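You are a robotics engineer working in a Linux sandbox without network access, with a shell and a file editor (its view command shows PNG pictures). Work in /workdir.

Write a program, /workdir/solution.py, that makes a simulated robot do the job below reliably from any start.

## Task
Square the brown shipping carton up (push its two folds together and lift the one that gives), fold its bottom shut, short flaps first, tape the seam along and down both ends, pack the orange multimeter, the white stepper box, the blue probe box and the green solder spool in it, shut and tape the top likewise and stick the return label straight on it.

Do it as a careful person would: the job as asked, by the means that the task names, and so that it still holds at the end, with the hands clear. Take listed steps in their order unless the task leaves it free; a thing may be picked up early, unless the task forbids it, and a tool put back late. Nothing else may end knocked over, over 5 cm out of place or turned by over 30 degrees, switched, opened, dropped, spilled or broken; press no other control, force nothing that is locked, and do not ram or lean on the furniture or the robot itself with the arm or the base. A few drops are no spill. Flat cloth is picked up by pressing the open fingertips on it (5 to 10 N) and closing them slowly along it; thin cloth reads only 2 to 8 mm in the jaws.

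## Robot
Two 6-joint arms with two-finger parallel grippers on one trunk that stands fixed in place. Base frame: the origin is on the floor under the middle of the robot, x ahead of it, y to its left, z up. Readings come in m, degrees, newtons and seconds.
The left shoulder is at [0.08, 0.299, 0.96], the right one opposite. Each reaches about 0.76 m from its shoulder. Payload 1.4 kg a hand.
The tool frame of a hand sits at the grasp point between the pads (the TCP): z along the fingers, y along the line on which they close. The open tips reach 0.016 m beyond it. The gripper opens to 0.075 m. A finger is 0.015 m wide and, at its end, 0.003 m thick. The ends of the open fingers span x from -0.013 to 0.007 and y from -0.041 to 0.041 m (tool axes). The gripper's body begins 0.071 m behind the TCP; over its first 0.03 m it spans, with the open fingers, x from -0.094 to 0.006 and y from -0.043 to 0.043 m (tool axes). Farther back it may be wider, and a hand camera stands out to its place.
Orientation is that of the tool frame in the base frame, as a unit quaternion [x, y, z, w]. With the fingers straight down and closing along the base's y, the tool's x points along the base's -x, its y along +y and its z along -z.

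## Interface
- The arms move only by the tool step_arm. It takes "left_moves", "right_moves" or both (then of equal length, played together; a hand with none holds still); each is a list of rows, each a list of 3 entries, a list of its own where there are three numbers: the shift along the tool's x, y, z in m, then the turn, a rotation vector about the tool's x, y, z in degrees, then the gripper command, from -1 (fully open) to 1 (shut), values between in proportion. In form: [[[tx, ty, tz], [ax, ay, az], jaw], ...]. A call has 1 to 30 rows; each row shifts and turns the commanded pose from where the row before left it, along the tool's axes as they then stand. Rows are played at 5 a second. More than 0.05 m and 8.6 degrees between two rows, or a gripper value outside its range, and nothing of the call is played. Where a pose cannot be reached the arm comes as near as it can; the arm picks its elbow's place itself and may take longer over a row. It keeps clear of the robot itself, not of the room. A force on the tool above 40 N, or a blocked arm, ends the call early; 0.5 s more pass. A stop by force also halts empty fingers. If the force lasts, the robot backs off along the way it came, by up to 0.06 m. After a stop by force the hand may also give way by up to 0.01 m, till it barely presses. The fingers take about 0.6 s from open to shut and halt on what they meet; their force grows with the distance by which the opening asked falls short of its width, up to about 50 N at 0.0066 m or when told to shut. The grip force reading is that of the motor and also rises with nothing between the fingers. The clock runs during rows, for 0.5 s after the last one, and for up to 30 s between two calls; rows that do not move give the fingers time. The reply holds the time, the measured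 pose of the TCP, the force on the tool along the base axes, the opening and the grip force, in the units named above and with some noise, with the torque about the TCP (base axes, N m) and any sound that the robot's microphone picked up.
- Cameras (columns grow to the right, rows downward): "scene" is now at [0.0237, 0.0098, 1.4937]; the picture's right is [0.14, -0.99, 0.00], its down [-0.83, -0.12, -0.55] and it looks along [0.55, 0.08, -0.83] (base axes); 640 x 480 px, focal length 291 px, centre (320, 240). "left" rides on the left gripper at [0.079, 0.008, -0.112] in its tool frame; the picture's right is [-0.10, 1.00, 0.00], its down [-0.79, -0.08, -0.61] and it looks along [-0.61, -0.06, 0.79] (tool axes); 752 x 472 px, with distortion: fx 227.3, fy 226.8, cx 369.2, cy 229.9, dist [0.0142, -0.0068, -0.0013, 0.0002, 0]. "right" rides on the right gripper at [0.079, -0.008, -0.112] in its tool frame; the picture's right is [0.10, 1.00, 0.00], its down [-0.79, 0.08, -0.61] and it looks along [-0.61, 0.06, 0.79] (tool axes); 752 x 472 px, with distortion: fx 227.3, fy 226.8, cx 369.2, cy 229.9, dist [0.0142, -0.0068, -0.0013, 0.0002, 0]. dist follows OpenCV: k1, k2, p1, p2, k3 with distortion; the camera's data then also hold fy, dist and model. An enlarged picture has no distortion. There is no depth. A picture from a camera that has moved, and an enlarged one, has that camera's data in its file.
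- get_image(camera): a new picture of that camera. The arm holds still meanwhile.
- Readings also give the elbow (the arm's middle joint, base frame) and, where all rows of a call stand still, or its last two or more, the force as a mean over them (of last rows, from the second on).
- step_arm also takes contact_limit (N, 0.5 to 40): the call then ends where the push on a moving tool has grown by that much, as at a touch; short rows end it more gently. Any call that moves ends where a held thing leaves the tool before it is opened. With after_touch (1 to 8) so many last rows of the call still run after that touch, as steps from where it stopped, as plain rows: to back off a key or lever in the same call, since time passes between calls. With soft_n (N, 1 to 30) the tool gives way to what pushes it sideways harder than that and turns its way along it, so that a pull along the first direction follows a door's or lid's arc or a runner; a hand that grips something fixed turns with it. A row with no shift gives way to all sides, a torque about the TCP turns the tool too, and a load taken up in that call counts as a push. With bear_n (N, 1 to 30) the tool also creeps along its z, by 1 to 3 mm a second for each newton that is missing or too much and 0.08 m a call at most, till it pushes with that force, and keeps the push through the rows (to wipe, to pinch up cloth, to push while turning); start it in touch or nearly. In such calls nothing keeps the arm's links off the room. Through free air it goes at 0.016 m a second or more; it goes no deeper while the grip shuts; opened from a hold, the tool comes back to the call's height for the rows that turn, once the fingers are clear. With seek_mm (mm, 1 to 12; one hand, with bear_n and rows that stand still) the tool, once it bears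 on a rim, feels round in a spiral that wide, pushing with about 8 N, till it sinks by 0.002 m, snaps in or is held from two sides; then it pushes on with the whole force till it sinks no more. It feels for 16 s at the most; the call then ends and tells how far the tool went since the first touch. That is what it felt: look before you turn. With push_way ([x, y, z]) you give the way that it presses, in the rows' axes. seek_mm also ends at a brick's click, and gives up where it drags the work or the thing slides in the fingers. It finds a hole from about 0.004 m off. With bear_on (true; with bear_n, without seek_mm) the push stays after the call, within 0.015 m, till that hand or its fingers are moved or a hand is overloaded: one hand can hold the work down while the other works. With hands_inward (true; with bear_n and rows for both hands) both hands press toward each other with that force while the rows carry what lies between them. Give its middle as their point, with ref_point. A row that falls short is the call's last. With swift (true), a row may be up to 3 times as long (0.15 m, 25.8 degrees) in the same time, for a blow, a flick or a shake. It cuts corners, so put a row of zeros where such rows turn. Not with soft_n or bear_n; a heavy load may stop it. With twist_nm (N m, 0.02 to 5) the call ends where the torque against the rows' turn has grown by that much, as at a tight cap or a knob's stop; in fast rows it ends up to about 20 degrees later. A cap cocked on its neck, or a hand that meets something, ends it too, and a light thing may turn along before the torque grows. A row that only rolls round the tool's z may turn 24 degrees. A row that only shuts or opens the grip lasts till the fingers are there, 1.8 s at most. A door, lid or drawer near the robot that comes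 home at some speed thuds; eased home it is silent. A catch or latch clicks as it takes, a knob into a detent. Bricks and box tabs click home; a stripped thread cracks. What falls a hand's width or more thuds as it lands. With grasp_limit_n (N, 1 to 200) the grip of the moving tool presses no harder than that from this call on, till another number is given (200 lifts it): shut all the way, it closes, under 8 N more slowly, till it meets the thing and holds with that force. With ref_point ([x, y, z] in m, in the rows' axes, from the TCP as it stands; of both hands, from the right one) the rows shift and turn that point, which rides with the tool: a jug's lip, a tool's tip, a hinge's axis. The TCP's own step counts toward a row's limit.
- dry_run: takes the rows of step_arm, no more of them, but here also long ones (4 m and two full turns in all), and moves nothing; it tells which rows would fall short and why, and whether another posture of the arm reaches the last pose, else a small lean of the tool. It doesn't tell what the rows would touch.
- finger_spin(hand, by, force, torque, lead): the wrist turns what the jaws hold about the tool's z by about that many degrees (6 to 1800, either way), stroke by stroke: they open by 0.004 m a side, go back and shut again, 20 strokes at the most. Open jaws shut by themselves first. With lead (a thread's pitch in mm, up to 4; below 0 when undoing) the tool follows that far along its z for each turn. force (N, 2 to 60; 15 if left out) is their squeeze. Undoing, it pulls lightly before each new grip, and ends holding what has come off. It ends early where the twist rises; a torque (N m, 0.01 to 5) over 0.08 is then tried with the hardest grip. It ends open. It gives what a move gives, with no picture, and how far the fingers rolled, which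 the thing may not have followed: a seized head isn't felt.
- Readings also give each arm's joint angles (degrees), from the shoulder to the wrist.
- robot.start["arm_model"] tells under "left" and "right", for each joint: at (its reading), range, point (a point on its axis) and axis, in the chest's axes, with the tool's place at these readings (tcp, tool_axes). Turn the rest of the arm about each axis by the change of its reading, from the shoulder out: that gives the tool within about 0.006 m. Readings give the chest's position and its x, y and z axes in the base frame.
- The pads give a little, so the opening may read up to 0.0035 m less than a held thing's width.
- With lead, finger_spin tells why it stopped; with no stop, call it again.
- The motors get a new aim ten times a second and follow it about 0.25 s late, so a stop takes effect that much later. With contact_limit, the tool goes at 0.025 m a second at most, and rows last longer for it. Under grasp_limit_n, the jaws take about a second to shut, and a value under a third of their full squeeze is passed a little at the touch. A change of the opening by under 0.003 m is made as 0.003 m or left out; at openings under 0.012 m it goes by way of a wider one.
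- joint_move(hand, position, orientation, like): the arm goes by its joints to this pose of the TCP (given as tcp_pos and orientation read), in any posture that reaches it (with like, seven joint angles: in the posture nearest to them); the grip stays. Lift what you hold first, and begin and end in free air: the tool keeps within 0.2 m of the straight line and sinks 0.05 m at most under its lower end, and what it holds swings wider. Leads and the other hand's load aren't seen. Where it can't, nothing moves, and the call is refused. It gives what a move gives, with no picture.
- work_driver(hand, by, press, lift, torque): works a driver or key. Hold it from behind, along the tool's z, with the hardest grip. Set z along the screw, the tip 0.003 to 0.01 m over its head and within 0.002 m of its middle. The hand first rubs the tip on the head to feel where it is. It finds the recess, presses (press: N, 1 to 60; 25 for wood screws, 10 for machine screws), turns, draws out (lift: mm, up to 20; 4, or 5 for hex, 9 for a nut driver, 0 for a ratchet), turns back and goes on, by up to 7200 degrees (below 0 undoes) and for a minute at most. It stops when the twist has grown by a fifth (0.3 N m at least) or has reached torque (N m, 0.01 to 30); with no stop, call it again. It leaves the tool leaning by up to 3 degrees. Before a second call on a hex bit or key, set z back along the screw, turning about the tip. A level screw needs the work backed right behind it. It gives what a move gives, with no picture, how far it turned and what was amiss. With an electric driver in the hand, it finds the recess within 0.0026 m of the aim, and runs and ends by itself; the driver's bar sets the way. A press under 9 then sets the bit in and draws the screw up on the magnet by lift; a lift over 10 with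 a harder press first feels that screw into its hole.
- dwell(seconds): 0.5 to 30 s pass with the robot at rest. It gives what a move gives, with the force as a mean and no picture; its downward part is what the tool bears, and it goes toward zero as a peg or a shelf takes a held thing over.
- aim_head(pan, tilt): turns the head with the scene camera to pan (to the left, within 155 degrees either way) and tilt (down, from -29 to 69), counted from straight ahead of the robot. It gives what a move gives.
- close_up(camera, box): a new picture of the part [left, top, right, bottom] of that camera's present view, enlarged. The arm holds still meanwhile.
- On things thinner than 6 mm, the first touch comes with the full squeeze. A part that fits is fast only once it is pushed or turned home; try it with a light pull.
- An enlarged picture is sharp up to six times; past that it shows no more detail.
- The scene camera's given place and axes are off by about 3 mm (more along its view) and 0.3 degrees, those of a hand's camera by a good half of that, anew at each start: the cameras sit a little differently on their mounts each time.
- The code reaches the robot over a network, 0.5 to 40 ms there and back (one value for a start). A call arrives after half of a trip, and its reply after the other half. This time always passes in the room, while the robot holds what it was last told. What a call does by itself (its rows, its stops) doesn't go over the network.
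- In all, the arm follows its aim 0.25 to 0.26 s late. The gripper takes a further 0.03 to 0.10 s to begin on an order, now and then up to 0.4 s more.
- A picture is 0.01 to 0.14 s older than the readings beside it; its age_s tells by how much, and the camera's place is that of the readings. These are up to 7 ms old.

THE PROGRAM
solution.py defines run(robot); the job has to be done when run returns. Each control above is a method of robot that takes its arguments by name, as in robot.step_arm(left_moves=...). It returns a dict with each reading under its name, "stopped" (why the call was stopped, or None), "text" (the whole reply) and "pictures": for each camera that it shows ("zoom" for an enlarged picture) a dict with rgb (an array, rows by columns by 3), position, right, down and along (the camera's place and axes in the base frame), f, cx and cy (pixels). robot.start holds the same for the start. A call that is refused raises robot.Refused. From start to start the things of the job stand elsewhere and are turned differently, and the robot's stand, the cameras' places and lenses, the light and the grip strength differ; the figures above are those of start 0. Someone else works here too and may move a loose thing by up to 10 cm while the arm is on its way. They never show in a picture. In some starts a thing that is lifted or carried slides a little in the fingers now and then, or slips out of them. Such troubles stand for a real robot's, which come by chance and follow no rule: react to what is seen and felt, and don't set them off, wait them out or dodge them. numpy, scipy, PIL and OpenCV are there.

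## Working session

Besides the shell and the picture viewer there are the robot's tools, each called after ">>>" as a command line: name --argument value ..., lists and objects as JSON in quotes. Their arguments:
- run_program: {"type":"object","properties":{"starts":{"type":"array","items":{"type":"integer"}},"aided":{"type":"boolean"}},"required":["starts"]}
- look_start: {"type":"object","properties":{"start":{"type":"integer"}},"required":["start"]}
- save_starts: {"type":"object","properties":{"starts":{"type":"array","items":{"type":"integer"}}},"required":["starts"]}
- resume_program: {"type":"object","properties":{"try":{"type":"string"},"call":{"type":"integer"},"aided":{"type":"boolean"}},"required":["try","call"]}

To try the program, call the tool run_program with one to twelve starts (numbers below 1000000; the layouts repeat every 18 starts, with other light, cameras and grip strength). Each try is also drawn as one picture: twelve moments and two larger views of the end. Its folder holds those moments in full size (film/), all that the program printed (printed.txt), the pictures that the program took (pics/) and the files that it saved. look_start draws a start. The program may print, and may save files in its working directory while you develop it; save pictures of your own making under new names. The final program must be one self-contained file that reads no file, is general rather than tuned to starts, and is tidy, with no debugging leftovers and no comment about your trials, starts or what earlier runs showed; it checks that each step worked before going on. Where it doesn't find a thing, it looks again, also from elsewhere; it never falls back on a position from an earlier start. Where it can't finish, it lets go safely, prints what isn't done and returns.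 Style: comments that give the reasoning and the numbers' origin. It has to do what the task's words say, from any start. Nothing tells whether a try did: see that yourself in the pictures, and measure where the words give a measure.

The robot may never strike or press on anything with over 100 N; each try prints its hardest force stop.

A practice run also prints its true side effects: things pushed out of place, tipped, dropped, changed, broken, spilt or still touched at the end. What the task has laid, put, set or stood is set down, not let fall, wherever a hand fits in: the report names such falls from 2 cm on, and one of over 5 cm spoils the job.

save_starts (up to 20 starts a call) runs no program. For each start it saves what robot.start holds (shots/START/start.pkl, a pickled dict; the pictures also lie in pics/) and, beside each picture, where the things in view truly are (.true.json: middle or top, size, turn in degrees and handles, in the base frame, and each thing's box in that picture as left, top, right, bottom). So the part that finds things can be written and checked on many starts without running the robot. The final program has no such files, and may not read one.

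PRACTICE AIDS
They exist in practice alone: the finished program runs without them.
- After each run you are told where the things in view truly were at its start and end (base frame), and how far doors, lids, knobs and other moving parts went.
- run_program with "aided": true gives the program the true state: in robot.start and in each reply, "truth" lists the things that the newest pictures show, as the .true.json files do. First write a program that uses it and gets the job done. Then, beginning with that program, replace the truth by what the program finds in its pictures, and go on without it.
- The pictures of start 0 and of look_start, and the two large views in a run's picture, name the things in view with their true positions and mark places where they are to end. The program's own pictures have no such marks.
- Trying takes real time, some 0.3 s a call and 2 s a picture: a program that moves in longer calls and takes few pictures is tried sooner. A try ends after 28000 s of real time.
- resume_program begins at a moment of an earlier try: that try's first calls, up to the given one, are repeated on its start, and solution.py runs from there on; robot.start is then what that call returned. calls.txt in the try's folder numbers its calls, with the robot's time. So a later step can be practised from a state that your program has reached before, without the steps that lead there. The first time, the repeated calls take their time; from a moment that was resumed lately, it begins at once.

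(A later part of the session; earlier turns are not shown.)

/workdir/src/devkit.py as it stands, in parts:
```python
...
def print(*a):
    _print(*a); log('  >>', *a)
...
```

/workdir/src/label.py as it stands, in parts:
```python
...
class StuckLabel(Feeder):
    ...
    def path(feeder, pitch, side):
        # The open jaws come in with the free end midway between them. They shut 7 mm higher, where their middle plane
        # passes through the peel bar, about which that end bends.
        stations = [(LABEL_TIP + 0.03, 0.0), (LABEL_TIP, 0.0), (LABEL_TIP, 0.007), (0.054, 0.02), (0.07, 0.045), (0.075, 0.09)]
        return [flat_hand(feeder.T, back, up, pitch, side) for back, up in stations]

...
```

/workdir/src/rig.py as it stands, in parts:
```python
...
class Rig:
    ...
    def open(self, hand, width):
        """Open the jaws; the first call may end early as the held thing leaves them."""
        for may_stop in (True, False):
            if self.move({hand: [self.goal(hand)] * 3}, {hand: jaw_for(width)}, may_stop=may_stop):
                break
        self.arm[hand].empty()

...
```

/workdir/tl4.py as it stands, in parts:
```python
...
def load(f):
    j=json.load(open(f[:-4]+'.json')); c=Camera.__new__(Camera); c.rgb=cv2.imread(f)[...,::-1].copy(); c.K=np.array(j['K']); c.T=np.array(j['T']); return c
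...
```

>>> run_program --starts '[52,54,55,56,57,58]'

```text
start 52: the program ran to its end; ended at 2274 s after 1050 calls; force stops 1, the hardest at 40 N; side effects: none; picture: runs/150_start52/film.png
truly, at the start (base frame, m): brown shipping carton middle [0.426, 0.045, 0.742], turned -75.0 degrees; orange multimeter middle [0.426, 0.27, 0.755], turned -3.0 degrees; brown shipping carton inside top [0.388, 0.034, 0.818], turned -75.0 degrees; white stepper box middle [0.437, 0.407, 0.759], turned -50.0 degrees; blue probe box middle [0.519, 0.393, 0.752], turned 3.0 degrees; green solder spool middle [0.546, -0.408, 0.754], turned -83.0 degrees; return label middle [0.592, 0.302, 0.815], turned -90.0 degrees; brown shipping carton back bottom flap middle [0.385, -0.122, 0.751], turned to 0.0 degrees (shut 90.0, open 0.0); brown shipping carton front bottom flap middle [0.346, 0.023, 0.742], turned to 0.0 degrees (shut 90.0, open 0.0); brown shipping carton left bottom flap middle [0.34, 0.058, 0.748], turned to 0.0 degrees (shut 90.0, open 0.0); white sleeve middle [0.399, 0.536, 0.762], turned 90.0 degrees; white sleeve middle [0.399, 0.562, 0.762], turned 90.0 degrees; brown shipping carton back wall middle [0.466, -0.1, 0.751], turned to 178.0 degrees (shut 90.0, open 0.0); white sleeve middle [0.399, 0.588, 0.762], turned 90.0 degrees; brown shipping carton left wall middle [0.417, 0.079, 0.748], turned to 2.0 degrees (shut 90.0, open 0.0); white sleeve middle [0.399, 0.614, 0.762], turned 90.0 degrees
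truly, at the end (base frame, m): blue probe box middle [0.53, -0.03, 0.759], turned 53.0 degrees; return label middle [0.476, 0.0, 0.835], turned -125.0 degrees; white sleeve middle [0.399, 0.562, 0.762], turned 90.0 degrees; white sleeve middle [0.399, 0.536, 0.762], turned 90.0 degrees; white sleeve middle [0.399, 0.588, 0.762], turned 90.0 degrees; white sleeve middle [0.399, 0.614, 0.762], turned 90.0 degrees; digit tube middle [0.457, -0.569, 0.778], turned -82.0 degrees; digit tube middle [0.457, -0.615, 0.778], turned -104.0 degrees; ball castor middle [0.444, 0.575, 0.765], turned -90.0 degrees; red thumb nut middle [0.358, 0.684, 0.746], turned -90.0 degrees; digit tube middle [0.457, -0.661, 0.778], turned -65.0 degrees; red thumb nut middle [0.409, 0.684, 0.746], turned -90.0 degrees; red thumb nut middle [0.358, 0.74, 0.746], turned -90.0 degrees; digit tube middle [0.509, -0.569, 0.778], turned -95.0 degrees; digit tube middle [0.509, -0.615, 0.778], turned -78.0 degrees; lithium cell middle [0.488, 0.575, 0.759], turned -90.0 degrees
truly, parts that move: brown shipping carton back bottom flap turns from 90 (shut) to 0 (open) degrees: 0 at the start, -8.1 to 90.3 on the way, 90 at the end; brown shipping carton front bottom flap turns from 90 (shut) to 0 (open) degrees: 0 at the start, -6.1 to 90.3 on the way, 90 at the end; brown shipping carton left bottom flap turns from 90 (shut) to 0 (open) degrees: 0 at the start, 0 to 129.9 on the way, 89.7 at the end; brown shipping carton back wall turns from 90 (shut) to 0 (open) degrees: 178 at the start, 45 to 178 on the way, 92.4 at the end; brown shipping carton left wall turns from 90 (shut) to 0 (open) degrees: 2 at the start, 2 to 135 on the way, 87.6 at the end; brown shipping carton left top flap turns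 from 90 (shut) to 0 (open) degrees: 0 at the start, 0 to 116.1 on the way, 89.8 at the end; brown shipping carton front top flap turns from 90 (shut) to 0 (open) degrees: 0 at the start, -7.9 to 90.3 on the way, 90.1 at the end; brown shipping carton back top flap turns from 90 (shut) to 0 (open) degrees: 0 at the start, -2.2 to 90.3 on the way, 89.8 at the end
the label is 0.1 degrees off the seam
done

start 54: the program ran to its end; ended at 2408 s after 1069 calls; force stops 5, the hardest at 40 N; side effects: none; picture: runs/150_start54/film.png
truly, at the start (base frame, m): orange multimeter middle [0.372, 0.333, 0.755], turned 164.0 degrees; brown shipping carton inside top [0.447, 0.125, 0.818], turned -90.0 degrees; white stepper box middle [0.362, 0.445, 0.759], turned -40.0 degrees; blue probe box middle [0.495, 0.316, 0.752], turned -167.0 degrees; green solder spool middle [0.492, -0.36, 0.754], turned -75.0 degrees; return label middle [0.597, 0.36, 0.815], turned -90.0 degrees; brown shipping carton back bottom flap middle [0.403, -0.025, 0.751], turned to 0.0 degrees (shut 90.0, open 0.0); brown shipping carton front bottom flap middle [0.403, 0.125, 0.742], turned to 0.0 degrees (shut 90.0, open 0.0); brown shipping carton back wall middle [0.487, -0.025, 0.751], turned to 178.0 degrees (shut 90.0, open 0.0); brown shipping carton left bottom flap middle [0.407, 0.16, 0.748], turned to 0.0 degrees (shut 90.0, open 0.0); brown shipping carton left wall middle [0.487, 0.16, 0.748], turned to 2.0 degrees (shut 90.0, open 0.0); brown shipping carton back top flap middle [0.571, -0.025, 0.751], turned to 0.0 degrees (shut 90.0, open 0.0); blue tape gun middle [0.511, -0.261, 0.769], turned 10.0 degrees; brown shipping carton left top flap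 middle [0.567, 0.16, 0.748], turned to 0.0 degrees (shut 90.0, open 0.0); brown shipping carton front top flap middle [0.571, 0.125, 0.742], turned to 0.0 degrees (shut 90.0, open 0.0); label feeder middle [0.623, 0.36, 0.777], turned -90.0 degrees
truly, at the end (base frame, m): blue probe box middle [0.532, -0.028, 0.759], turned 52.0 degrees; return label middle [0.476, -0.001, 0.835], turned -127.0 degrees; white sleeve middle [0.399, 0.586, 0.762], turned 90.0 degrees; white sleeve middle [0.399, 0.612, 0.762], turned 90.0 degrees; digit tube middle [0.457, -0.565, 0.778], turned -104.0 degrees; digit tube middle [0.457, -0.519, 0.778], turned -82.0 degrees; white sleeve middle [0.399, 0.638, 0.762], turned 90.0 degrees; digit tube middle [0.457, -0.611, 0.778], turned -65.0 degrees; white sleeve middle [0.399, 0.664, 0.762], turned 90.0 degrees; ball castor middle [0.444, 0.625, 0.765], turned -90.0 degrees; red thumb nut middle [0.358, 0.734, 0.746], turned -90.0 degrees; digit tube middle [0.509, -0.565, 0.778], turned -78.0 degrees; digit tube middle [0.509, -0.519, 0.778], turned -95.0 degrees; digit tube middle [0.509, -0.611, 0.778], turned -118.0 degrees; tube rack middle [0.483, -0.565, 0.748], turned -90.0 degrees; lithium cell middle [0.488, 0.625, 0.759], turned -90.0 degrees
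truly, parts that move: brown shipping carton back bottom flap turns from 90 (shut) to 0 (open) degrees: 0 at the start, -9.6 to 90.3 on the way, 90 at the end; brown shipping carton front bottom flap turns from 90 (shut) to 0 (open) degrees: 0 at the start, -5.6 to 90.3 on the way, 90 at the end; brown shipping carton back wall turns from 90 (shut) to 0 (open) degrees: 178 at the start, 45 to 178 on the way, 92.6 at the end; brown shipping carton left bottom flap turns from 90 (shut) to 0 (open) degrees: 0 at the start, 0 to 132.3 on the way, 89.7 at the end; brown shipping carton left wall turns from 90 (shut) to 0 (open) degrees: 2 at the start, 2 to 135 on the way, 87.4 at the end; brown shipping carton back top flap turns from 90 (shut) to 0 (open) degrees: 0 at the start, -3.8 to 90.3 on the way, 89.8 at the end; brown shipping carton left top flap turns from 90 (shut) to 0 (open) degrees: 0 at the start, 0 to 116.5 on the way, 89.8 at the end; brown shipping carton front top flap turns from 90 (shut) to 0 (open) degrees: 0 at the start, -10.7 to 90.3 on the way, 90.1 at the end
mishap: stopped in row 4 (left hand): the force on the tool passed its limit at 40 N (the readings are from after the stop); the commanded pose is now the measured one
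mishap: stopped in row 4 (left hand): the force on the tool passed its limit at 40 N (the readings are from after the stop); the commanded pose is now the measured one
the label is 0.9 degrees off the seam
done

start 55: the program ran to its end; ended at 2318 s after 1053 calls; force stops 0; side effects: none; picture: runs/150_start55/film.png
truly, at the start (base frame, m): brown shipping carton middle [0.403, 0.024, 0.742], turned -80.0 degrees; orange multimeter middle [0.353, 0.219, 0.755], turned 94.0 degrees; brown shipping carton inside top [0.364, 0.017, 0.818], turned -80.0 degrees; white stepper box middle [0.348, 0.369, 0.759], turned 26.0 degrees; blue probe box middle [0.476, 0.38, 0.752], turned -136.0 degrees; green solder spool middle [0.486, -0.5, 0.754], turned -4.0 degrees; return label middle [0.49, 0.26, 0.815], turned -101.0 degrees; white sleeve middle [0.349, 0.564, 0.762], turned 90.0 degrees; white sleeve middle [0.349, 0.538, 0.762], turned 90.0 degrees; white sleeve middle [0.349, 0.512, 0.762], turned 90.0 degrees; red thumb nut middle [0.308, 0.634, 0.746], turned -90.0 degrees; white sleeve middle [0.349, 0.486, 0.762], turned 90.0 degrees; ball castor middle [0.394, 0.525, 0.765], turned -90.0 degrees; brown shipping carton back bottom flap middle [0.347, -0.139, 0.751], turned to 0.0 degrees (shut 90.0, open 0.0); brown shipping carton front bottom flap middle [0.321, 0.009, 0.742], turned to 0.0 degrees (shut 90.0, open 0.0); red thumb nut middle [0.359, 0.634, 0.746], turned -90.0 degrees
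truly, at the end (base frame, m): blue probe box middle [0.526, -0.026, 0.759], turned 54.0 degrees; return label middle [0.48, 0.008, 0.835], turned -124.0 degrees; white sleeve middle [0.349, 0.564, 0.762], turned 90.0 degrees; white sleeve middle [0.349, 0.538, 0.762], turned 90.0 degrees; white sleeve middle [0.349, 0.512, 0.762], turned 90.0 degrees; white sleeve middle [0.349, 0.486, 0.762], turned 90.0 degrees; red thumb nut middle [0.308, 0.634, 0.746], turned -90.0 degrees; ball castor middle [0.394, 0.525, 0.765], turned -90.0 degrees; digit tube middle [0.407, -0.619, 0.778], turned -82.0 degrees; red thumb nut middle [0.359, 0.634, 0.746], turned -90.0 degrees; red thumb nut middle [0.308, 0.69, 0.746], turned -90.0 degrees; digit tube middle [0.407, -0.665, 0.778], turned -104.0 degrees; red thumb nut middle [0.359, 0.69, 0.746], turned -90.0 degrees; lithium cell middle [0.438, 0.525, 0.759], turned -90.0 degrees; digit tube middle [0.459, -0.619, 0.778], turned -95.0 degrees; digit tube middle [0.407, -0.711, 0.778], turned -65.0 degrees
truly, parts that move: brown shipping carton back bottom flap turns from 90 (shut) to 0 (open) degrees: 0 at the start, -9.6 to 90.3 on the way, 90 at the end; brown shipping carton front bottom flap turns from 90 (shut) to 0 (open) degrees: 0 at the start, -6.6 to 90.3 on the way, 90 at the end; brown shipping carton left bottom flap turns from 90 (shut) to 0 (open) degrees: 0 at the start, 0 to 129.6 on the way, 89.7 at the end; brown shipping carton back wall turns from 90 (shut) to 0 (open) degrees: 178 at the start, 45 to 178 on the way, 92.4 at the end; brown shipping carton left wall turns from 90 (shut) to 0 (open) degrees: 2 at the start, 2 to 135 on the way, 87.6 at the end; brown shipping carton back top flap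 turns from 90 (shut) to 0 (open) degrees: 0 at the start, -3.2 to 90.3 on the way, 89.6 at the end; brown shipping carton front top flap turns from 90 (shut) to 0 (open) degrees: 0 at the start, -7.2 to 90.3 on the way, 90.2 at the end; brown shipping carton left top flap turns from 90 (shut) to 0 (open) degrees: 0 at the start, 0 to 115.9 on the way, 89.8 at the end
mishap: the short flaps have not gone down
the label is 0.5 degrees off the seam
done

start 56: the program ran to its end; ended at 2288 s after 1087 calls; force stops 2, the hardest at 40 N; side effects: none; picture: runs/150_start56/film.png
truly, at the start (base frame, m): brown shipping carton middle [0.487, 0.125, 0.742], turned -90.0 degrees; orange multimeter middle [0.402, 0.387, 0.755], turned -80.0 degrees; brown shipping carton inside top [0.447, 0.125, 0.818], turned -90.0 degrees; white stepper box middle [0.437, 0.481, 0.759], turned -81.0 degrees; blue probe box middle [0.517, 0.331, 0.752], turned -179.0 degrees; green solder spool middle [0.492, -0.36, 0.754], turned -75.0 degrees; return label middle [0.597, 0.36, 0.815], turned -90.0 degrees; brown shipping carton back bottom flap middle [0.403, -0.025, 0.751], turned to 0.0 degrees (shut 90.0, open 0.0); brown shipping carton right bottom flap middle [0.407, -0.06, 0.744], turned to -0.0 degrees (shut 90.0, open 0.0); white sleeve middle [0.399, 0.612, 0.762], turned 90.0 degrees; white sleeve middle [0.399, 0.586, 0.762], turned 90.0 degrees; white sleeve middle [0.399, 0.638, 0.762], turned 90.0 degrees; white sleeve middle [0.399, 0.664, 0.762], turned 90.0 degrees; red thumb nut middle [0.358, 0.734, 0.746], turned -90.0 degrees; brown shipping carton front bottom flap middle [0.403, 0.125, 0.742], turned to 0.0 degrees (shut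 90.0, open 0.0); ball castor middle [0.444, 0.625, 0.765], turned -90.0 degrees
truly, at the end (base frame, m): blue probe box middle [0.524, -0.039, 0.759], turned 49.0 degrees; return label middle [0.471, -0.011, 0.835], turned -128.0 degrees; white sleeve middle [0.399, 0.586, 0.762], turned 90.0 degrees; digit tube middle [0.457, -0.565, 0.778], turned -104.0 degrees; white sleeve middle [0.399, 0.612, 0.762], turned 90.0 degrees; digit tube middle [0.457, -0.519, 0.778], turned -82.0 degrees; digit tube middle [0.457, -0.611, 0.778], turned -65.0 degrees; white sleeve middle [0.399, 0.638, 0.762], turned 90.0 degrees; white sleeve middle [0.399, 0.664, 0.762], turned 90.0 degrees; ball castor middle [0.444, 0.625, 0.765], turned -90.0 degrees; digit tube middle [0.509, -0.565, 0.778], turned -78.0 degrees; red thumb nut middle [0.358, 0.734, 0.746], turned -90.0 degrees; digit tube middle [0.509, -0.519, 0.778], turned -95.0 degrees; digit tube middle [0.509, -0.611, 0.778], turned -118.0 degrees; tube rack middle [0.483, -0.565, 0.748], turned -90.0 degrees; lithium cell middle [0.488, 0.625, 0.759], turned -90.0 degrees
truly, parts that move: brown shipping carton back bottom flap turns from 90 (shut) to 0 (open) degrees: 0 at the start, -10.4 to 90.3 on the way, 90 at the end; brown shipping carton right bottom flap turns from 90 (shut) to 0 (open) degrees: -0 at the start, -0 to 129.4 on the way, 89.7 at the end; brown shipping carton front bottom flap turns from 90 (shut) to 0 (open) degrees: 0 at the start, -2.5 to 90.3 on the way, 90 at the end; brown shipping carton back wall turns from 90 (shut) to 0 (open) degrees: 178 at the start, 45 to 178 on the way, 91.6 at the end; brown shipping carton left bottom flap turns from 90 (shut) to 0 (open) degrees: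 0 at the start, 0 to 126.2 on the way, 89.7 at the end; brown shipping carton left wall turns from 90 (shut) to 0 (open) degrees: 2 at the start, 2 to 135 on the way, 88.4 at the end; brown shipping carton back top flap turns from 90 (shut) to 0 (open) degrees: 0 at the start, -2.4 to 90.3 on the way, 89.7 at the end; brown shipping carton left top flap turns from 90 (shut) to 0 (open) degrees: 0 at the start, 0 to 114 on the way, 89.8 at the end
mishap: stopped in row 5 (right hand): the held thing left the tool; the commanded pose is now the measured one
mishap: stopped in row 12 (right hand): the held thing left the tool; the commanded pose is now the measured one
mishap: the carton has not stood up
mishap: stopped in row 6 (left hand): the held thing left the tool; the commanded pose is now the measured one
mishap: stopped in row 7 (left hand): the held thing left the tool; the commanded pose is now the measured one
the label is 0.2 degrees off the seam
done

start 57: the program ran to its end; ended at 2258 s after 1019 calls; force stops 1, the hardest at 40 N; side effects: none; picture: runs/150_start57/film.png
truly, at the start (base frame, m): brown shipping carton middle [0.488, -0.007, 0.742], turned -68.0 degrees; orange multimeter middle [0.455, 0.197, 0.755], turned -74.0 degrees; brown shipping carton inside top [0.451, -0.022, 0.818], turned -68.0 degrees; white stepper box middle [0.573, 0.225, 0.759], turned -19.0 degrees; blue probe box middle [0.497, 0.356, 0.752], turned -65.0 degrees; green solder spool middle [0.5, -0.49, 0.754], turned 175.0 degrees; return label middle [0.692, 0.257, 0.815], turned -61.0 degrees; white sleeve middle [0.449, 0.538, 0.762], turned 90.0 degrees; white sleeve middle [0.449, 0.564, 0.762], turned 90.0 degrees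; white sleeve middle [0.449, 0.512, 0.762], turned 90.0 degrees; red thumb nut middle [0.408, 0.634, 0.746], turned -90.0 degrees; white sleeve middle [0.449, 0.486, 0.762], turned 90.0 degrees; ball castor middle [0.494, 0.525, 0.765], turned -90.0 degrees; red thumb nut middle [0.408, 0.69, 0.746], turned -90.0 degrees; red thumb nut middle [0.459, 0.634, 0.746], turned -90.0 degrees; red thumb nut middle [0.459, 0.69, 0.746], turned -90.0 degrees
truly, at the end (base frame, m): blue probe box middle [0.546, -0.036, 0.759], turned 52.0 degrees; return label middle [0.489, -0.01, 0.835], turned -127.0 degrees; red thumb nut middle [0.408, 0.634, 0.746], turned -90.0 degrees; white sleeve middle [0.449, 0.564, 0.762], turned 90.0 degrees; white sleeve middle [0.449, 0.538, 0.762], turned 90.0 degrees; white sleeve middle [0.449, 0.512, 0.762], turned 90.0 degrees; white sleeve middle [0.449, 0.486, 0.762], turned 90.0 degrees; red thumb nut middle [0.408, 0.69, 0.746], turned -90.0 degrees; digit tube middle [0.507, -0.619, 0.778], turned -82.0 degrees; ball castor middle [0.494, 0.525, 0.765], turned -90.0 degrees; red thumb nut middle [0.459, 0.634, 0.746], turned -90.0 degrees; digit tube middle [0.507, -0.665, 0.778], turned -104.0 degrees; red thumb nut middle [0.459, 0.69, 0.746], turned -90.0 degrees; digit tube middle [0.507, -0.711, 0.778], turned -65.0 degrees; digit tube middle [0.559, -0.619, 0.778], turned -95.0 degrees; lithium cell middle [0.538, 0.525, 0.759], turned -90.0 degrees
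truly, parts that move: brown shipping carton front bottom flap turns from 90 (shut) to 0 (open) degrees: 0 at the start, -10.9 to 90.3 on the way, 90 at the end; brown shipping carton back bottom flap turns from 90 (shut) to 0 (open) degrees: 0 at the start, -7.1 to 90.3 on the way, 90 at the end; brown shipping carton left bottom flap turns from 90 (shut) to 0 (open) degrees: 0 at the start, 0 to 127.8 on the way, 89.7 at the end; brown shipping carton left wall turns from 90 (shut) to 0 (open) degrees: 2 at the start, 2 to 135 on the way, 87.5 at the end; brown shipping carton back wall turns from 90 (shut) to 0 (open) degrees: 178 at the start, 45 to 178 on the way, 92.5 at the end; brown shipping carton left top flap turns from 90 (shut) to 0 (open) degrees: 0 at the start, 0 to 114.4 on the way, 89.8 at the end; brown shipping carton front top flap turns from 90 (shut) to 0 (open) degrees: 0 at the start, -13.4 to 90.3 on the way, 90.1 at the end; brown shipping carton back top flap turns from 90 (shut) to 0 (open) degrees: -0 at the start, -2.1 to 90.3 on the way, 89.8 at the end
mishap: a pose is out of the right arm's reach
the label is 1.2 degrees off the seam
done

start 58: the program ran to its end; ended at 2179 s after 951 calls; force stops 0; side effects: none; picture: runs/150_start58/film.png
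truly, at the start (base frame, m): brown shipping carton middle [0.468, 0.128, 0.742], turned -78.0 degrees; orange multimeter middle [0.406, 0.39, 0.755], turned 167.0 degrees; brown shipping carton inside top [0.43, 0.12, 0.818], turned -78.0 degrees; white stepper box middle [0.376, 0.506, 0.759], turned -147.0 degrees; blue probe box middle [0.531, 0.438, 0.752], turned -86.0 degrees; green solder spool middle [0.371, -0.354, 0.754], turned -171.0 degrees; return label middle [0.637, 0.428, 0.815], turned -111.0 degrees; brown shipping carton back bottom flap middle [0.417, -0.036, 0.751], turned to 0.0 degrees (shut 90.0, open 0.0); brown shipping carton front bottom flap middle [0.386, 0.111, 0.742], turned to 0.0 degrees (shut 90.0, open 0.0); brown shipping carton left bottom flap middle [0.383, 0.146, 0.748], turned to 0.0 degrees (shut 90.0, open 0.0); brown shipping carton back wall middle [0.499, -0.018, 0.751], turned to 178.0 degrees (shut 90.0, open 0.0); white sleeve middle [0.399, 0.636, 0.762], turned 90.0 degrees; brown shipping carton left wall middle [0.461, 0.163, 0.748], turned to 2.0 degrees (shut 90.0, open 0.0); white sleeve middle [0.399, 0.662, 0.762], turned 90.0 degrees; brown shipping carton left top flap middle [0.539, 0.179, 0.748], turned to 0.0 degrees (shut 90.0, open 0.0); ball castor middle [0.444, 0.675, 0.765], turned -90.0 degrees
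truly, at the end (base frame, m): brown shipping carton middle [0.492, 0.033, 0.787], turned -36.0 degrees; blue probe box middle [0.523, -0.032, 0.759], turned -126.0 degrees; return label middle [0.466, -0.007, 0.835], turned -127.0 degrees; digit tube middle [0.457, -0.561, 0.778], turned -65.0 degrees; white sleeve middle [0.399, 0.636, 0.762], turned 90.0 degrees; digit tube middle [0.457, -0.515, 0.778], turned -104.0 degrees; white sleeve middle [0.399, 0.662, 0.762], turned 90.0 degrees; digit tube middle [0.457, -0.469, 0.778], turned -82.0 degrees; white sleeve middle [0.399, 0.688, 0.762], turned 90.0 degrees; white sleeve middle [0.399, 0.714, 0.762], turned 90.0 degrees; ball castor middle [0.444, 0.675, 0.765], turned -90.0 degrees; digit tube middle [0.509, -0.561, 0.778], turned -118.0 degrees; digit tube middle [0.509, -0.515, 0.778], turned -78.0 degrees; tube rack middle [0.483, -0.515, 0.748], turned -90.0 degrees; digit tube middle [0.509, -0.469, 0.778], turned -95.0 degrees; lithium cell middle [0.488, 0.675, 0.759], turned -90.0 degrees
truly, parts that move: brown shipping carton back bottom flap turns from 90 (shut) to 0 (open) degrees: 0 at the start, -9.3 to 90.3 on the way, 90 at the end; brown shipping carton front bottom flap turns from 90 (shut) to 0 (open) degrees: 0 at the start, -14.2 to 90.3 on the way, 90 at the end; brown shipping carton left bottom flap turns from 90 (shut) to 0 (open) degrees: 0 at the start, 0 to 127.4 on the way, 89.7 at the end; brown shipping carton back wall turns from 90 (shut) to 0 (open) degrees: 178 at the start, 45 to 178 on the way, 92.4 at the end; brown shipping carton left wall turns from 90 (shut) to 0 (open) degrees: 2 at the start, 2 to 135 on the way, 87.6 at the end; brown shipping carton left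 top flap turns from 90 (shut) to 0 (open) degrees: 0 at the start, 0 to 114.3 on the way, 89.8 at the end; brown shipping carton back top flap turns from 90 (shut) to 0 (open) degrees: 0 at the start, -1.8 to 90.3 on the way, 89.7 at the end; brown shipping carton front top flap turns from 90 (shut) to 0 (open) degrees: 0 at the start, -9.6 to 90.3 on the way, 90.1 at the end
the label is 1.0 degrees off the seam
done
```

```bash
cd /workdir && ls runs/150_start52 runs/150_start52/film && ls runs/150_start52/pics | tail -6 && ls runs/150_start52/pics | wc -l && head -5 runs/150_start52/calls.txt && cat mt.py
```

```text
runs/150_start52:
calls.txt
film
film.png
pics
printed.txt
solution.py

runs/150_start52/film:
00_0s.png
01_42s.png
02_113s.png
03_192s.png
04_328s.png
05_513s.png
06_805s.png
07_1079s.png
08_1332s.png
09_1555s.png
10_1928s.png
11_2274s.png
987_zoom.json
987_zoom.png
989_zoom.json
989_zoom.png
993_zoom.json
993_zoom.png
446
1 0.9 s joint_move
2 2.6 s joint_move
3 3.7 s aim_head
4 3.7 s get_image
5 3.8 s close_up
"""mt.py cols width files: montage to pics/m.png"""
import sys,cv2,numpy as np,os
cols,w=int(sys.argv[1]),int(sys.argv[2]); ims=[]
for f in sys.argv[3:]:
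    im=cv2.imread(f); im=cv2.resize(im,(w,int(im.shape[0]*w/im.shape[1])),interpolation=cv2.INTER_AREA); o=np.zeros((w*3//4,w,3),np.uint8); o[:min(len(im),len(o))]=im[:len(o)]
    cv2.putText(o,os.path.basename(os.path.dirname(f))[-2:]+os.path.basename(f)[:-4],(2,12),0,0.45,(0,255,255)); ims.append(o)
ims+=[0*ims[0]]*(-len(ims)%cols)
cv2.imwrite('/workdir/pics/m.png',np.vstack([np.hstack(ims[i:i+cols]) for i in range(0,len(ims),cols)]))
```

View /workdir/runs/150_start56/film.png

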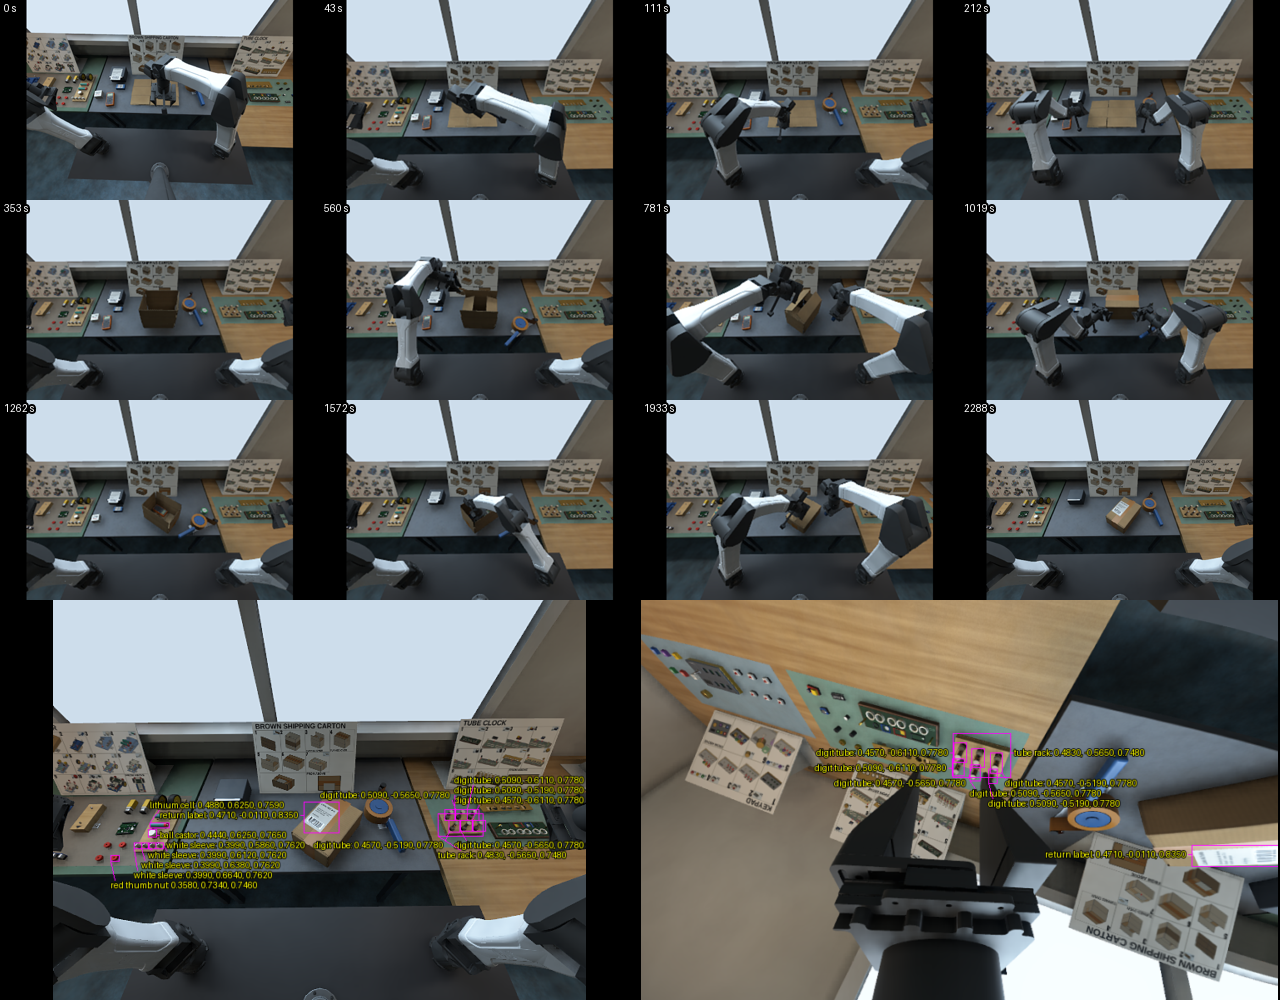

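```bash
cd /workdir && awk '{print $4}' runs/150_start54/calls.txt | sort | uniq -c; grep -v -E "^[0-9]+ [0-9.]+ s [a-z_]+$" runs/150_start54/calls.txt | head; cat runs/150_start54/pics/$(ls runs/150_start54/pics | grep zoom.json | tail -1) | head -c 600; echo; ls runs/150_start54/pics | grep png | sort -n | tail -5
cat > vr.py <<'EOF'
"""vr.py RUN: the program's own pictures of the taped bottom, the packed carton, the taped top and the label"""
import sys,glob,json,os,cv2,numpy as np
def pics(run):
    out=[]
    for f in glob.glob(f'{run}/pics/*.json'):
        j=json.load(open(f)); n=int(os.path.basename(f).split('_')[0]); out.append((n,f[:-5]+'.png',j))
    return sorted(out,key=lambda t:t[0])
def half(j):
    d=np.array(j['along']); p=np.array(j['position']); 
    ray=d+np.array(j['right'])*(320-j['cx'])/j['f']+np.array(j['down'])*(240-j['cy'])/j['f']
    s=(0.82-p[2])/ray[2]; return 240/j['f']*s, p+s*ray
if __name__=='__main__':
    for n,f,j in pics(sys.argv[1]):
        if 'zoom' in f: print(n,round(half(j)[0],2),end=' | ')
        else: print(n,f.split('_')[-1][0],end=' | ')
EOF
python3 vr.py runs/150_start54
```

```text
      1 aim_head
    176 close_up
     21 dry_run
     20 dwell
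     40 get_image
     26 joint_move
    785 step_arm
{"position": [0.0292, -0.0001, 1.4995], "right": [-0.0013, -1.0, 0.0], "down": [-0.7877, 0.001, -0.616], "along": [0.616, -0.0008, -0.7877], "f": 1176.0, "cx": 802.1, "cy": 271.2, "age_s": 0.028}
1106_zoom.png
1110_zoom.png
1114_right.png
1120_right.png
1133_zoom.png
0 l | 0 s | 0 r | 4 s | 5 0.27 | 6 0.28 | 7 0.27 | 10 l | 13 l | 17 l | 20 l | 24 l | 27 l | 31 l | 34 l | 37 l | 41 l | 45 r | 49 r | 52 r | 56 r | 59 r | 63 r | 66 r | 69 r | 73 r | 76 r | 78 s | 79 0.25 | 80 0.25 | 81 0.25 | 85 0.25 | 86 0.25 | 87 0.25 | 88 0.25 | 89 0.25 | 91 0.25 | 92 0.25 | 93 0.25 | 95 0.25 | 96 0.25 | 97 0.25 | 98 0.25 | 99 0.25 | 100 0.25 | 102 0.25 | 103 0.25 | 104 0.25 | 105 0.25 | 106 0.25 | 107 0.25 | 108 0.25 | 109 0.25 | 110 0.25 | 131 0.25 | 132 0.25 | 133 0.17 | 138 0.24 | 152 0.17 | 156 0.23 | 178 0.25 | 179 0.25 | 180 0.17 | 184 0.23 | 197 0.17 | 201 0.24 | 225 0.25 | 226 0.25 | 227 0.17 | 231 0.24 | 243 0.17 | 247 0.23 | 269 0.18 | 271 0.19 | 283 0.19 | 284 0.25 | 285 0.25 | 286 0.19 | 290 0.26 | 305 0.2 | 306 0.25 | 307 0.25 | 314 0.24 | 318 r | 324 r | 337 0.25 | 338 0.25 | 339 0.2 | 341 0.28 | 353 0.2 | 355 0.28 | 367 0.2 | 370 0.28 | 381 0.2 | 382 0.2 | 384 0.28 | 401 0.2 | 402 0.25 | 403 0.25 | 404 0.2 | 408 0.28 | 418 0.2 | 420 0.28 | 433 0.28 | 439 0.14 | 448 0.2 | 449 0.25 | 450 0.25 | 451 0.2 | 452 0.24 | 453 0.24 | 459 r | 464 r | 470 0.28 | 479 0.14 | 484 r | 534 0.2 | 535 0.25 | 536 0.25 | 537 0.2 | 542 0.28 | 556 0.2 | 559 0.28 | 572 0.19 | 573 0.25 | 574 0.25 | 576 0.19 | 579 0.26 | 593 0.18 | 594 0.25 | 595 0.25 | 596 0.16 | 597 0.18 | 600 0.25 | 612 0.18 | 618 0.18 | 622 l | 628 l | 632 0.25 | 650 0.25 | 651 0.25 | 652 0.16 | 653 0.18 | 658 l | 664 l | 668 0.25 | 691 0.25 | 692 0.25 | 693 0.16 | 694 0.18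 | 699 l | 705 l | 710 0.25 | 728 0.25 | 729 0.25 | 730 0.16 | 731 0.18 | 734 0.25 | 746 0.18 | 752 0.18 | 757 r | 763 r | 768 0.25 | 783 0.25 | 784 0.25 | 785 0.18 | 788 0.25 | 799 0.18 | 806 0.18 | 807 0.18 | 809 0.25 | 820 0.18 | 822 0.25 | 831 0.18 | 833 0.25 | 845 0.18 | 846 0.18 | 848 0.25 | 864 0.18 | 865 0.25 | 866 0.25 | 867 0.18 | 870 0.25 | 881 0.18 | 883 0.25 | 895 0.25 | 899 0.12 | 908 0.18 | 909 0.25 | 910 0.25 | 911 0.18 | 912 0.24 | 913 0.24 | 917 r | 921 r | 927 0.25 | 935 0.12 | 939 r | 985 0.18 | 986 0.25 | 987 0.25 | 988 0.18 | 989 0.18 | 994 0.18 | 1005 0.18 | 1007 0.25 | 1011 0.23 | 1031 0.25 | 1032 0.25 | 1033 0.18 | 1034 0.15 | 1103 0.18 | 1104 0.15 | 1105 0.25 | 1106 0.25 | 1110 0.24 | 1114 r | 1120 r | 1133 0.24 | 
```

```bash
cd /workdir && cat >> vr.py <<'EOF'
EOF
cat > vv.py <<'EOF'
"""vv.py RUNS...: montage of the taped bottom, the packed carton and the end"""
from vr import *
rows=[]; W=320
for run in sys.argv[1:]:
    P=[(n,f,'z' if 'zoom' in f else f.split('_')[-1][0],half(j)[0] if 'zoom' in f else 0) for n,f,j in pics(run)]
    taped=[i for i in range(2,len(P)) if P[i-1][2]=='r' and P[i-2][2]=='z' and P[i-2][3]<0.145 and P[i][2]=='z']
    label=[i for i in range(len(P)) if P[i][2]=='z' and 0.135<P[i][3]<0.16][-1]
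    # the packed carton: first carton picture after the last right-hand pictures before the top is folded
    shut=[i for i in range(taped[0],len(P)) if P[i][2]=='z' and P[i][3]<0.145]
    shut=[i for i in shut if any(P[k][2]=='l' for k in range(taped[0],i))][0]
    last=[i for i in range(shut) if P[i][2] in 'rl'][-1]
    packed=[i for i in range(last,shut) if P[i][2]=='z' and P[i][3]<0.2][0]
    row=[]
    for i in (taped[0],packed,taped[-1],label):
        im=cv2.imread(P[i][1]); im=im[40:440,53:587] if i!=label else im
        im=cv2.resize(im,(W,W*3//4),interpolation=cv2.INTER_AREA); im=(255*(im/255.)**0.75).astype(np.uint8)
        cv2.putText(im,run.split('start')[-1]+':'+str(P[i][0]),(2,12),0,0.45,(0,255,255)); row.append(im)
    rows.append(np.hstack(row))
cv2.imwrite('/workdir/pics/m.png',np.vstack(rows))
EOF
python3 vv.py runs/150_*
```

```text
(no output)
```

View /workdir/pics/m.png

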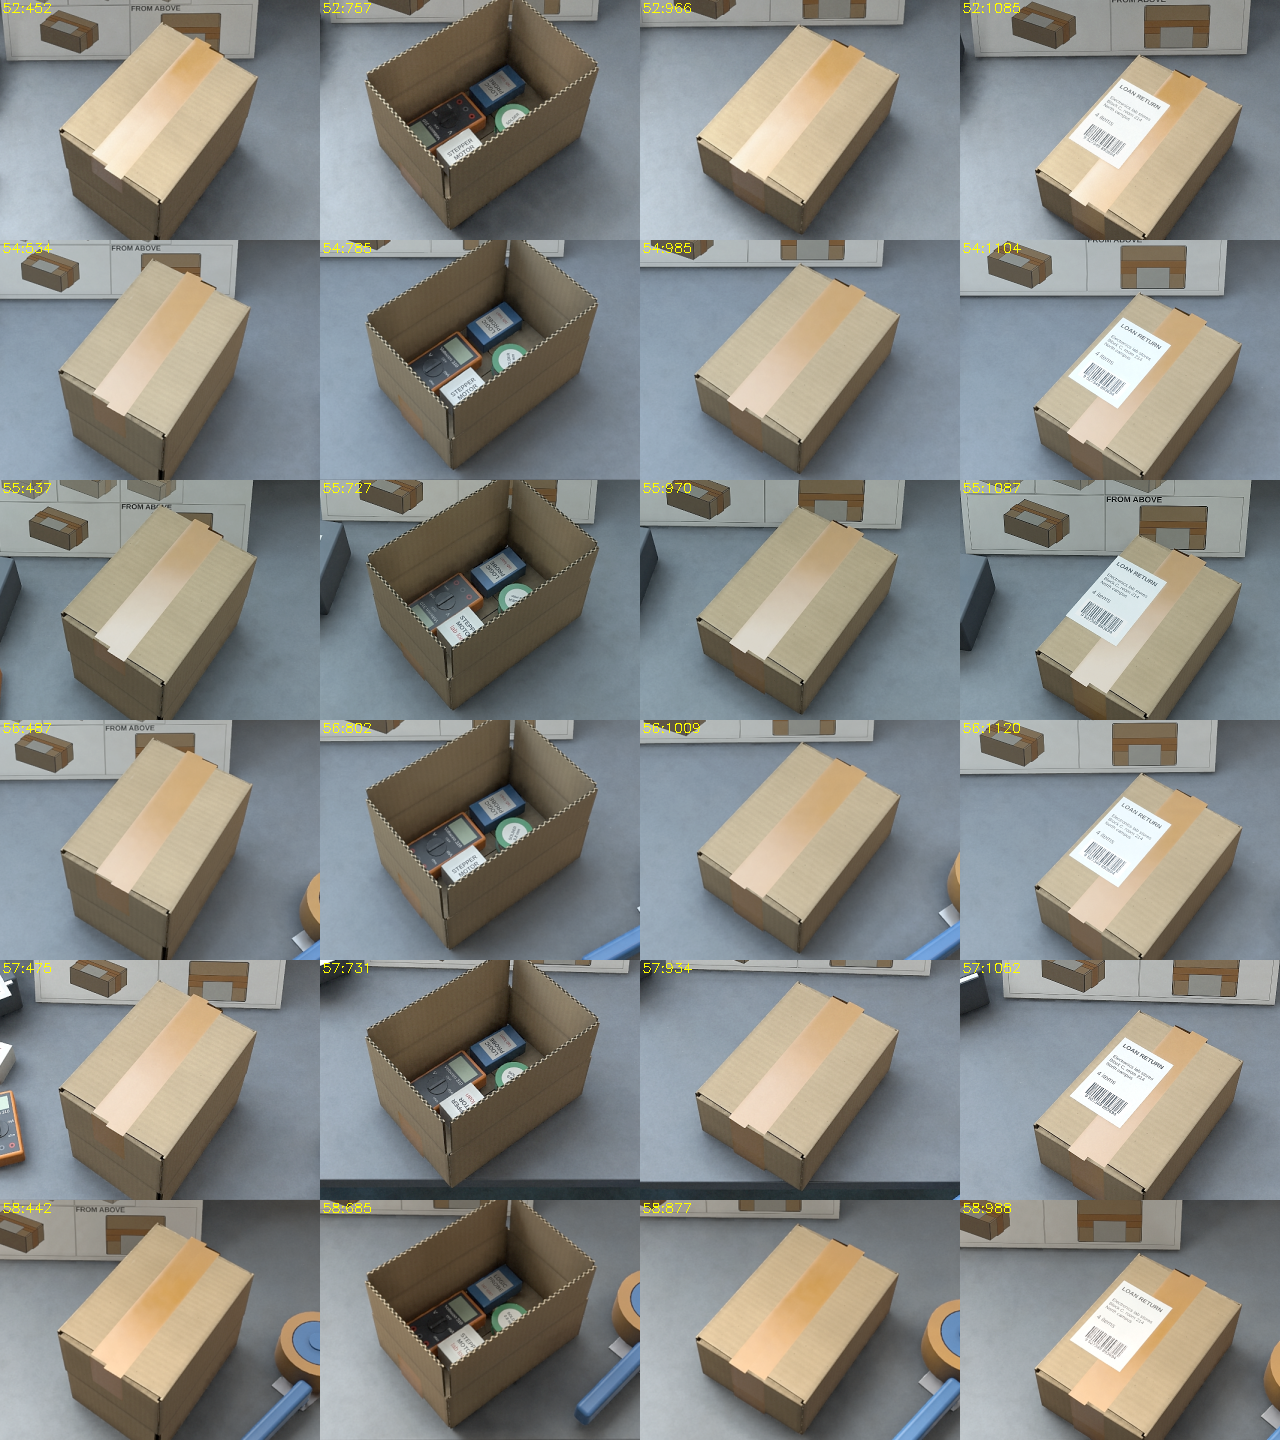

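```bash
cd /workdir && python3 vr.py runs/150_start55 | tr '|' '\n' | tail -22 | tr '\n' '|'; echo; python3 vr.py runs/150_start57
```

```text
 970 0.18 | 971 0.25 | 972 0.25 | 973 0.18 | 974 0.18 | 979 0.18 | 987 0.18 | 989 0.25 | 993 0.24 | 1015 0.25 | 1016 0.25 | 1017 0.18 | 1018 0.15 | 1086 0.18 | 1087 0.15 | 1088 0.25 | 1089 0.25 | 1093 0.24 | 1097 r | 1104 r | 1116 0.24 | 
0 l | 0 s | 0 r | 4 s | 5 0.28 | 6 0.28 | 7 0.27 | 10 l | 13 l | 17 l | 20 l | 24 l | 27 l | 31 l | 34 l | 37 l | 41 l | 45 r | 49 r | 52 r | 56 r | 59 r | 63 r | 66 r | 69 r | 73 r | 76 r | 78 s | 79 0.25 | 80 0.25 | 81 0.25 | 85 0.25 | 86 0.25 | 87 0.25 | 88 0.25 | 89 0.25 | 91 0.25 | 92 0.25 | 94 0.25 | 95 0.25 | 96 0.25 | 97 0.25 | 98 0.25 | 99 0.25 | 101 0.25 | 102 0.25 | 103 0.25 | 104 0.25 | 105 0.25 | 106 0.25 | 107 0.25 | 108 0.25 | 109 0.25 | 110 0.25 | 128 0.25 | 129 0.25 | 130 0.17 | 135 0.24 | 148 0.17 | 152 0.24 | 165 0.17 | 169 0.24 | 187 0.18 | 190 0.19 | 203 0.19 | 204 0.25 | 205 0.25 | 206 0.19 | 210 0.26 | 226 0.2 | 227 0.25 | 228 0.25 | 235 0.24 | 241 r | 247 r | 260 0.25 | 261 0.25 | 262 0.2 | 265 0.28 | 274 0.2 | 276 0.28 | 288 0.2 | 290 0.28 | 299 0.2 | 300 0.2 | 302 0.28 | 320 0.2 | 321 0.25 | 322 0.25 | 323 0.2 | 326 0.28 | 336 0.2 | 339 0.28 | 341 0.2 | 343 0.28 | 353 0.28 | 356 0.14 | 365 0.2 | 366 0.25 | 367 0.25 | 368 0.2 | 369 0.24 | 370 0.24 | 374 r | 379 r | 399 0.25 | 400 0.25 | 401 0.2 | 402 0.24 | 403 0.24 | 407 r | 412 r | 419 0.28 | 425 0.14 | 428 r | 475 0.2 | 476 0.25 | 477 0.25 | 478 0.2 | 483 0.28 | 495 0.2 | 499 0.28 | 513 0.19 | 514 0.25 | 515 0.25 | 516 0.19 | 520 0.26 | 535 0.18 | 536 0.25 | 537 0.25 | 538 0.16 | 539 0.18 | 542 0.25 | 552 0.18 | 557 0.18 | 562 l | 567 l | 577 0.25 | 593 0.25 | 594 0.25 | 595 0.16 | 596 0.18 | 599 l | 603 l | 607 0.25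 | 622 0.25 | 623 0.25 | 624 0.16 | 625 0.18 | 629 l | 635 l | 650 l | 657 l | 662 0.25 | 678 0.25 | 679 0.25 | 680 0.16 | 681 0.18 | 683 0.25 | 695 0.18 | 701 0.18 | 704 r | 709 r | 713 0.25 | 729 0.25 | 730 0.25 | 731 0.18 | 734 0.25 | 744 0.18 | 750 0.18 | 751 0.18 | 753 0.25 | 765 0.18 | 767 0.25 | 778 0.18 | 780 0.25 | 789 0.18 | 790 0.18 | 792 0.25 | 808 0.18 | 809 0.25 | 810 0.25 | 811 0.18 | 814 0.25 | 825 0.18 | 827 0.25 | 839 0.25 | 845 0.12 | 855 0.18 | 856 0.25 | 857 0.25 | 858 0.18 | 859 0.24 | 860 0.24 | 863 r | 868 r | 874 0.25 | 883 0.12 | 886 r | 934 0.18 | 935 0.25 | 936 0.25 | 937 0.18 | 938 0.18 | 943 0.18 | 954 0.18 | 956 0.25 | 960 0.24 | 979 0.25 | 980 0.25 | 981 0.18 | 982 0.16 | 1051 0.18 | 1052 0.15 | 1053 0.25 | 1054 0.25 | 1058 0.24 | 1062 r | 1068 r | 1080 0.24 | 
```

```bash
cd /workdir && python3 mt.py 2 640 runs/150_start55/pics/993_zoom.png runs/150_start55/pics/1018_zoom.png
```

```text
(no output)
```

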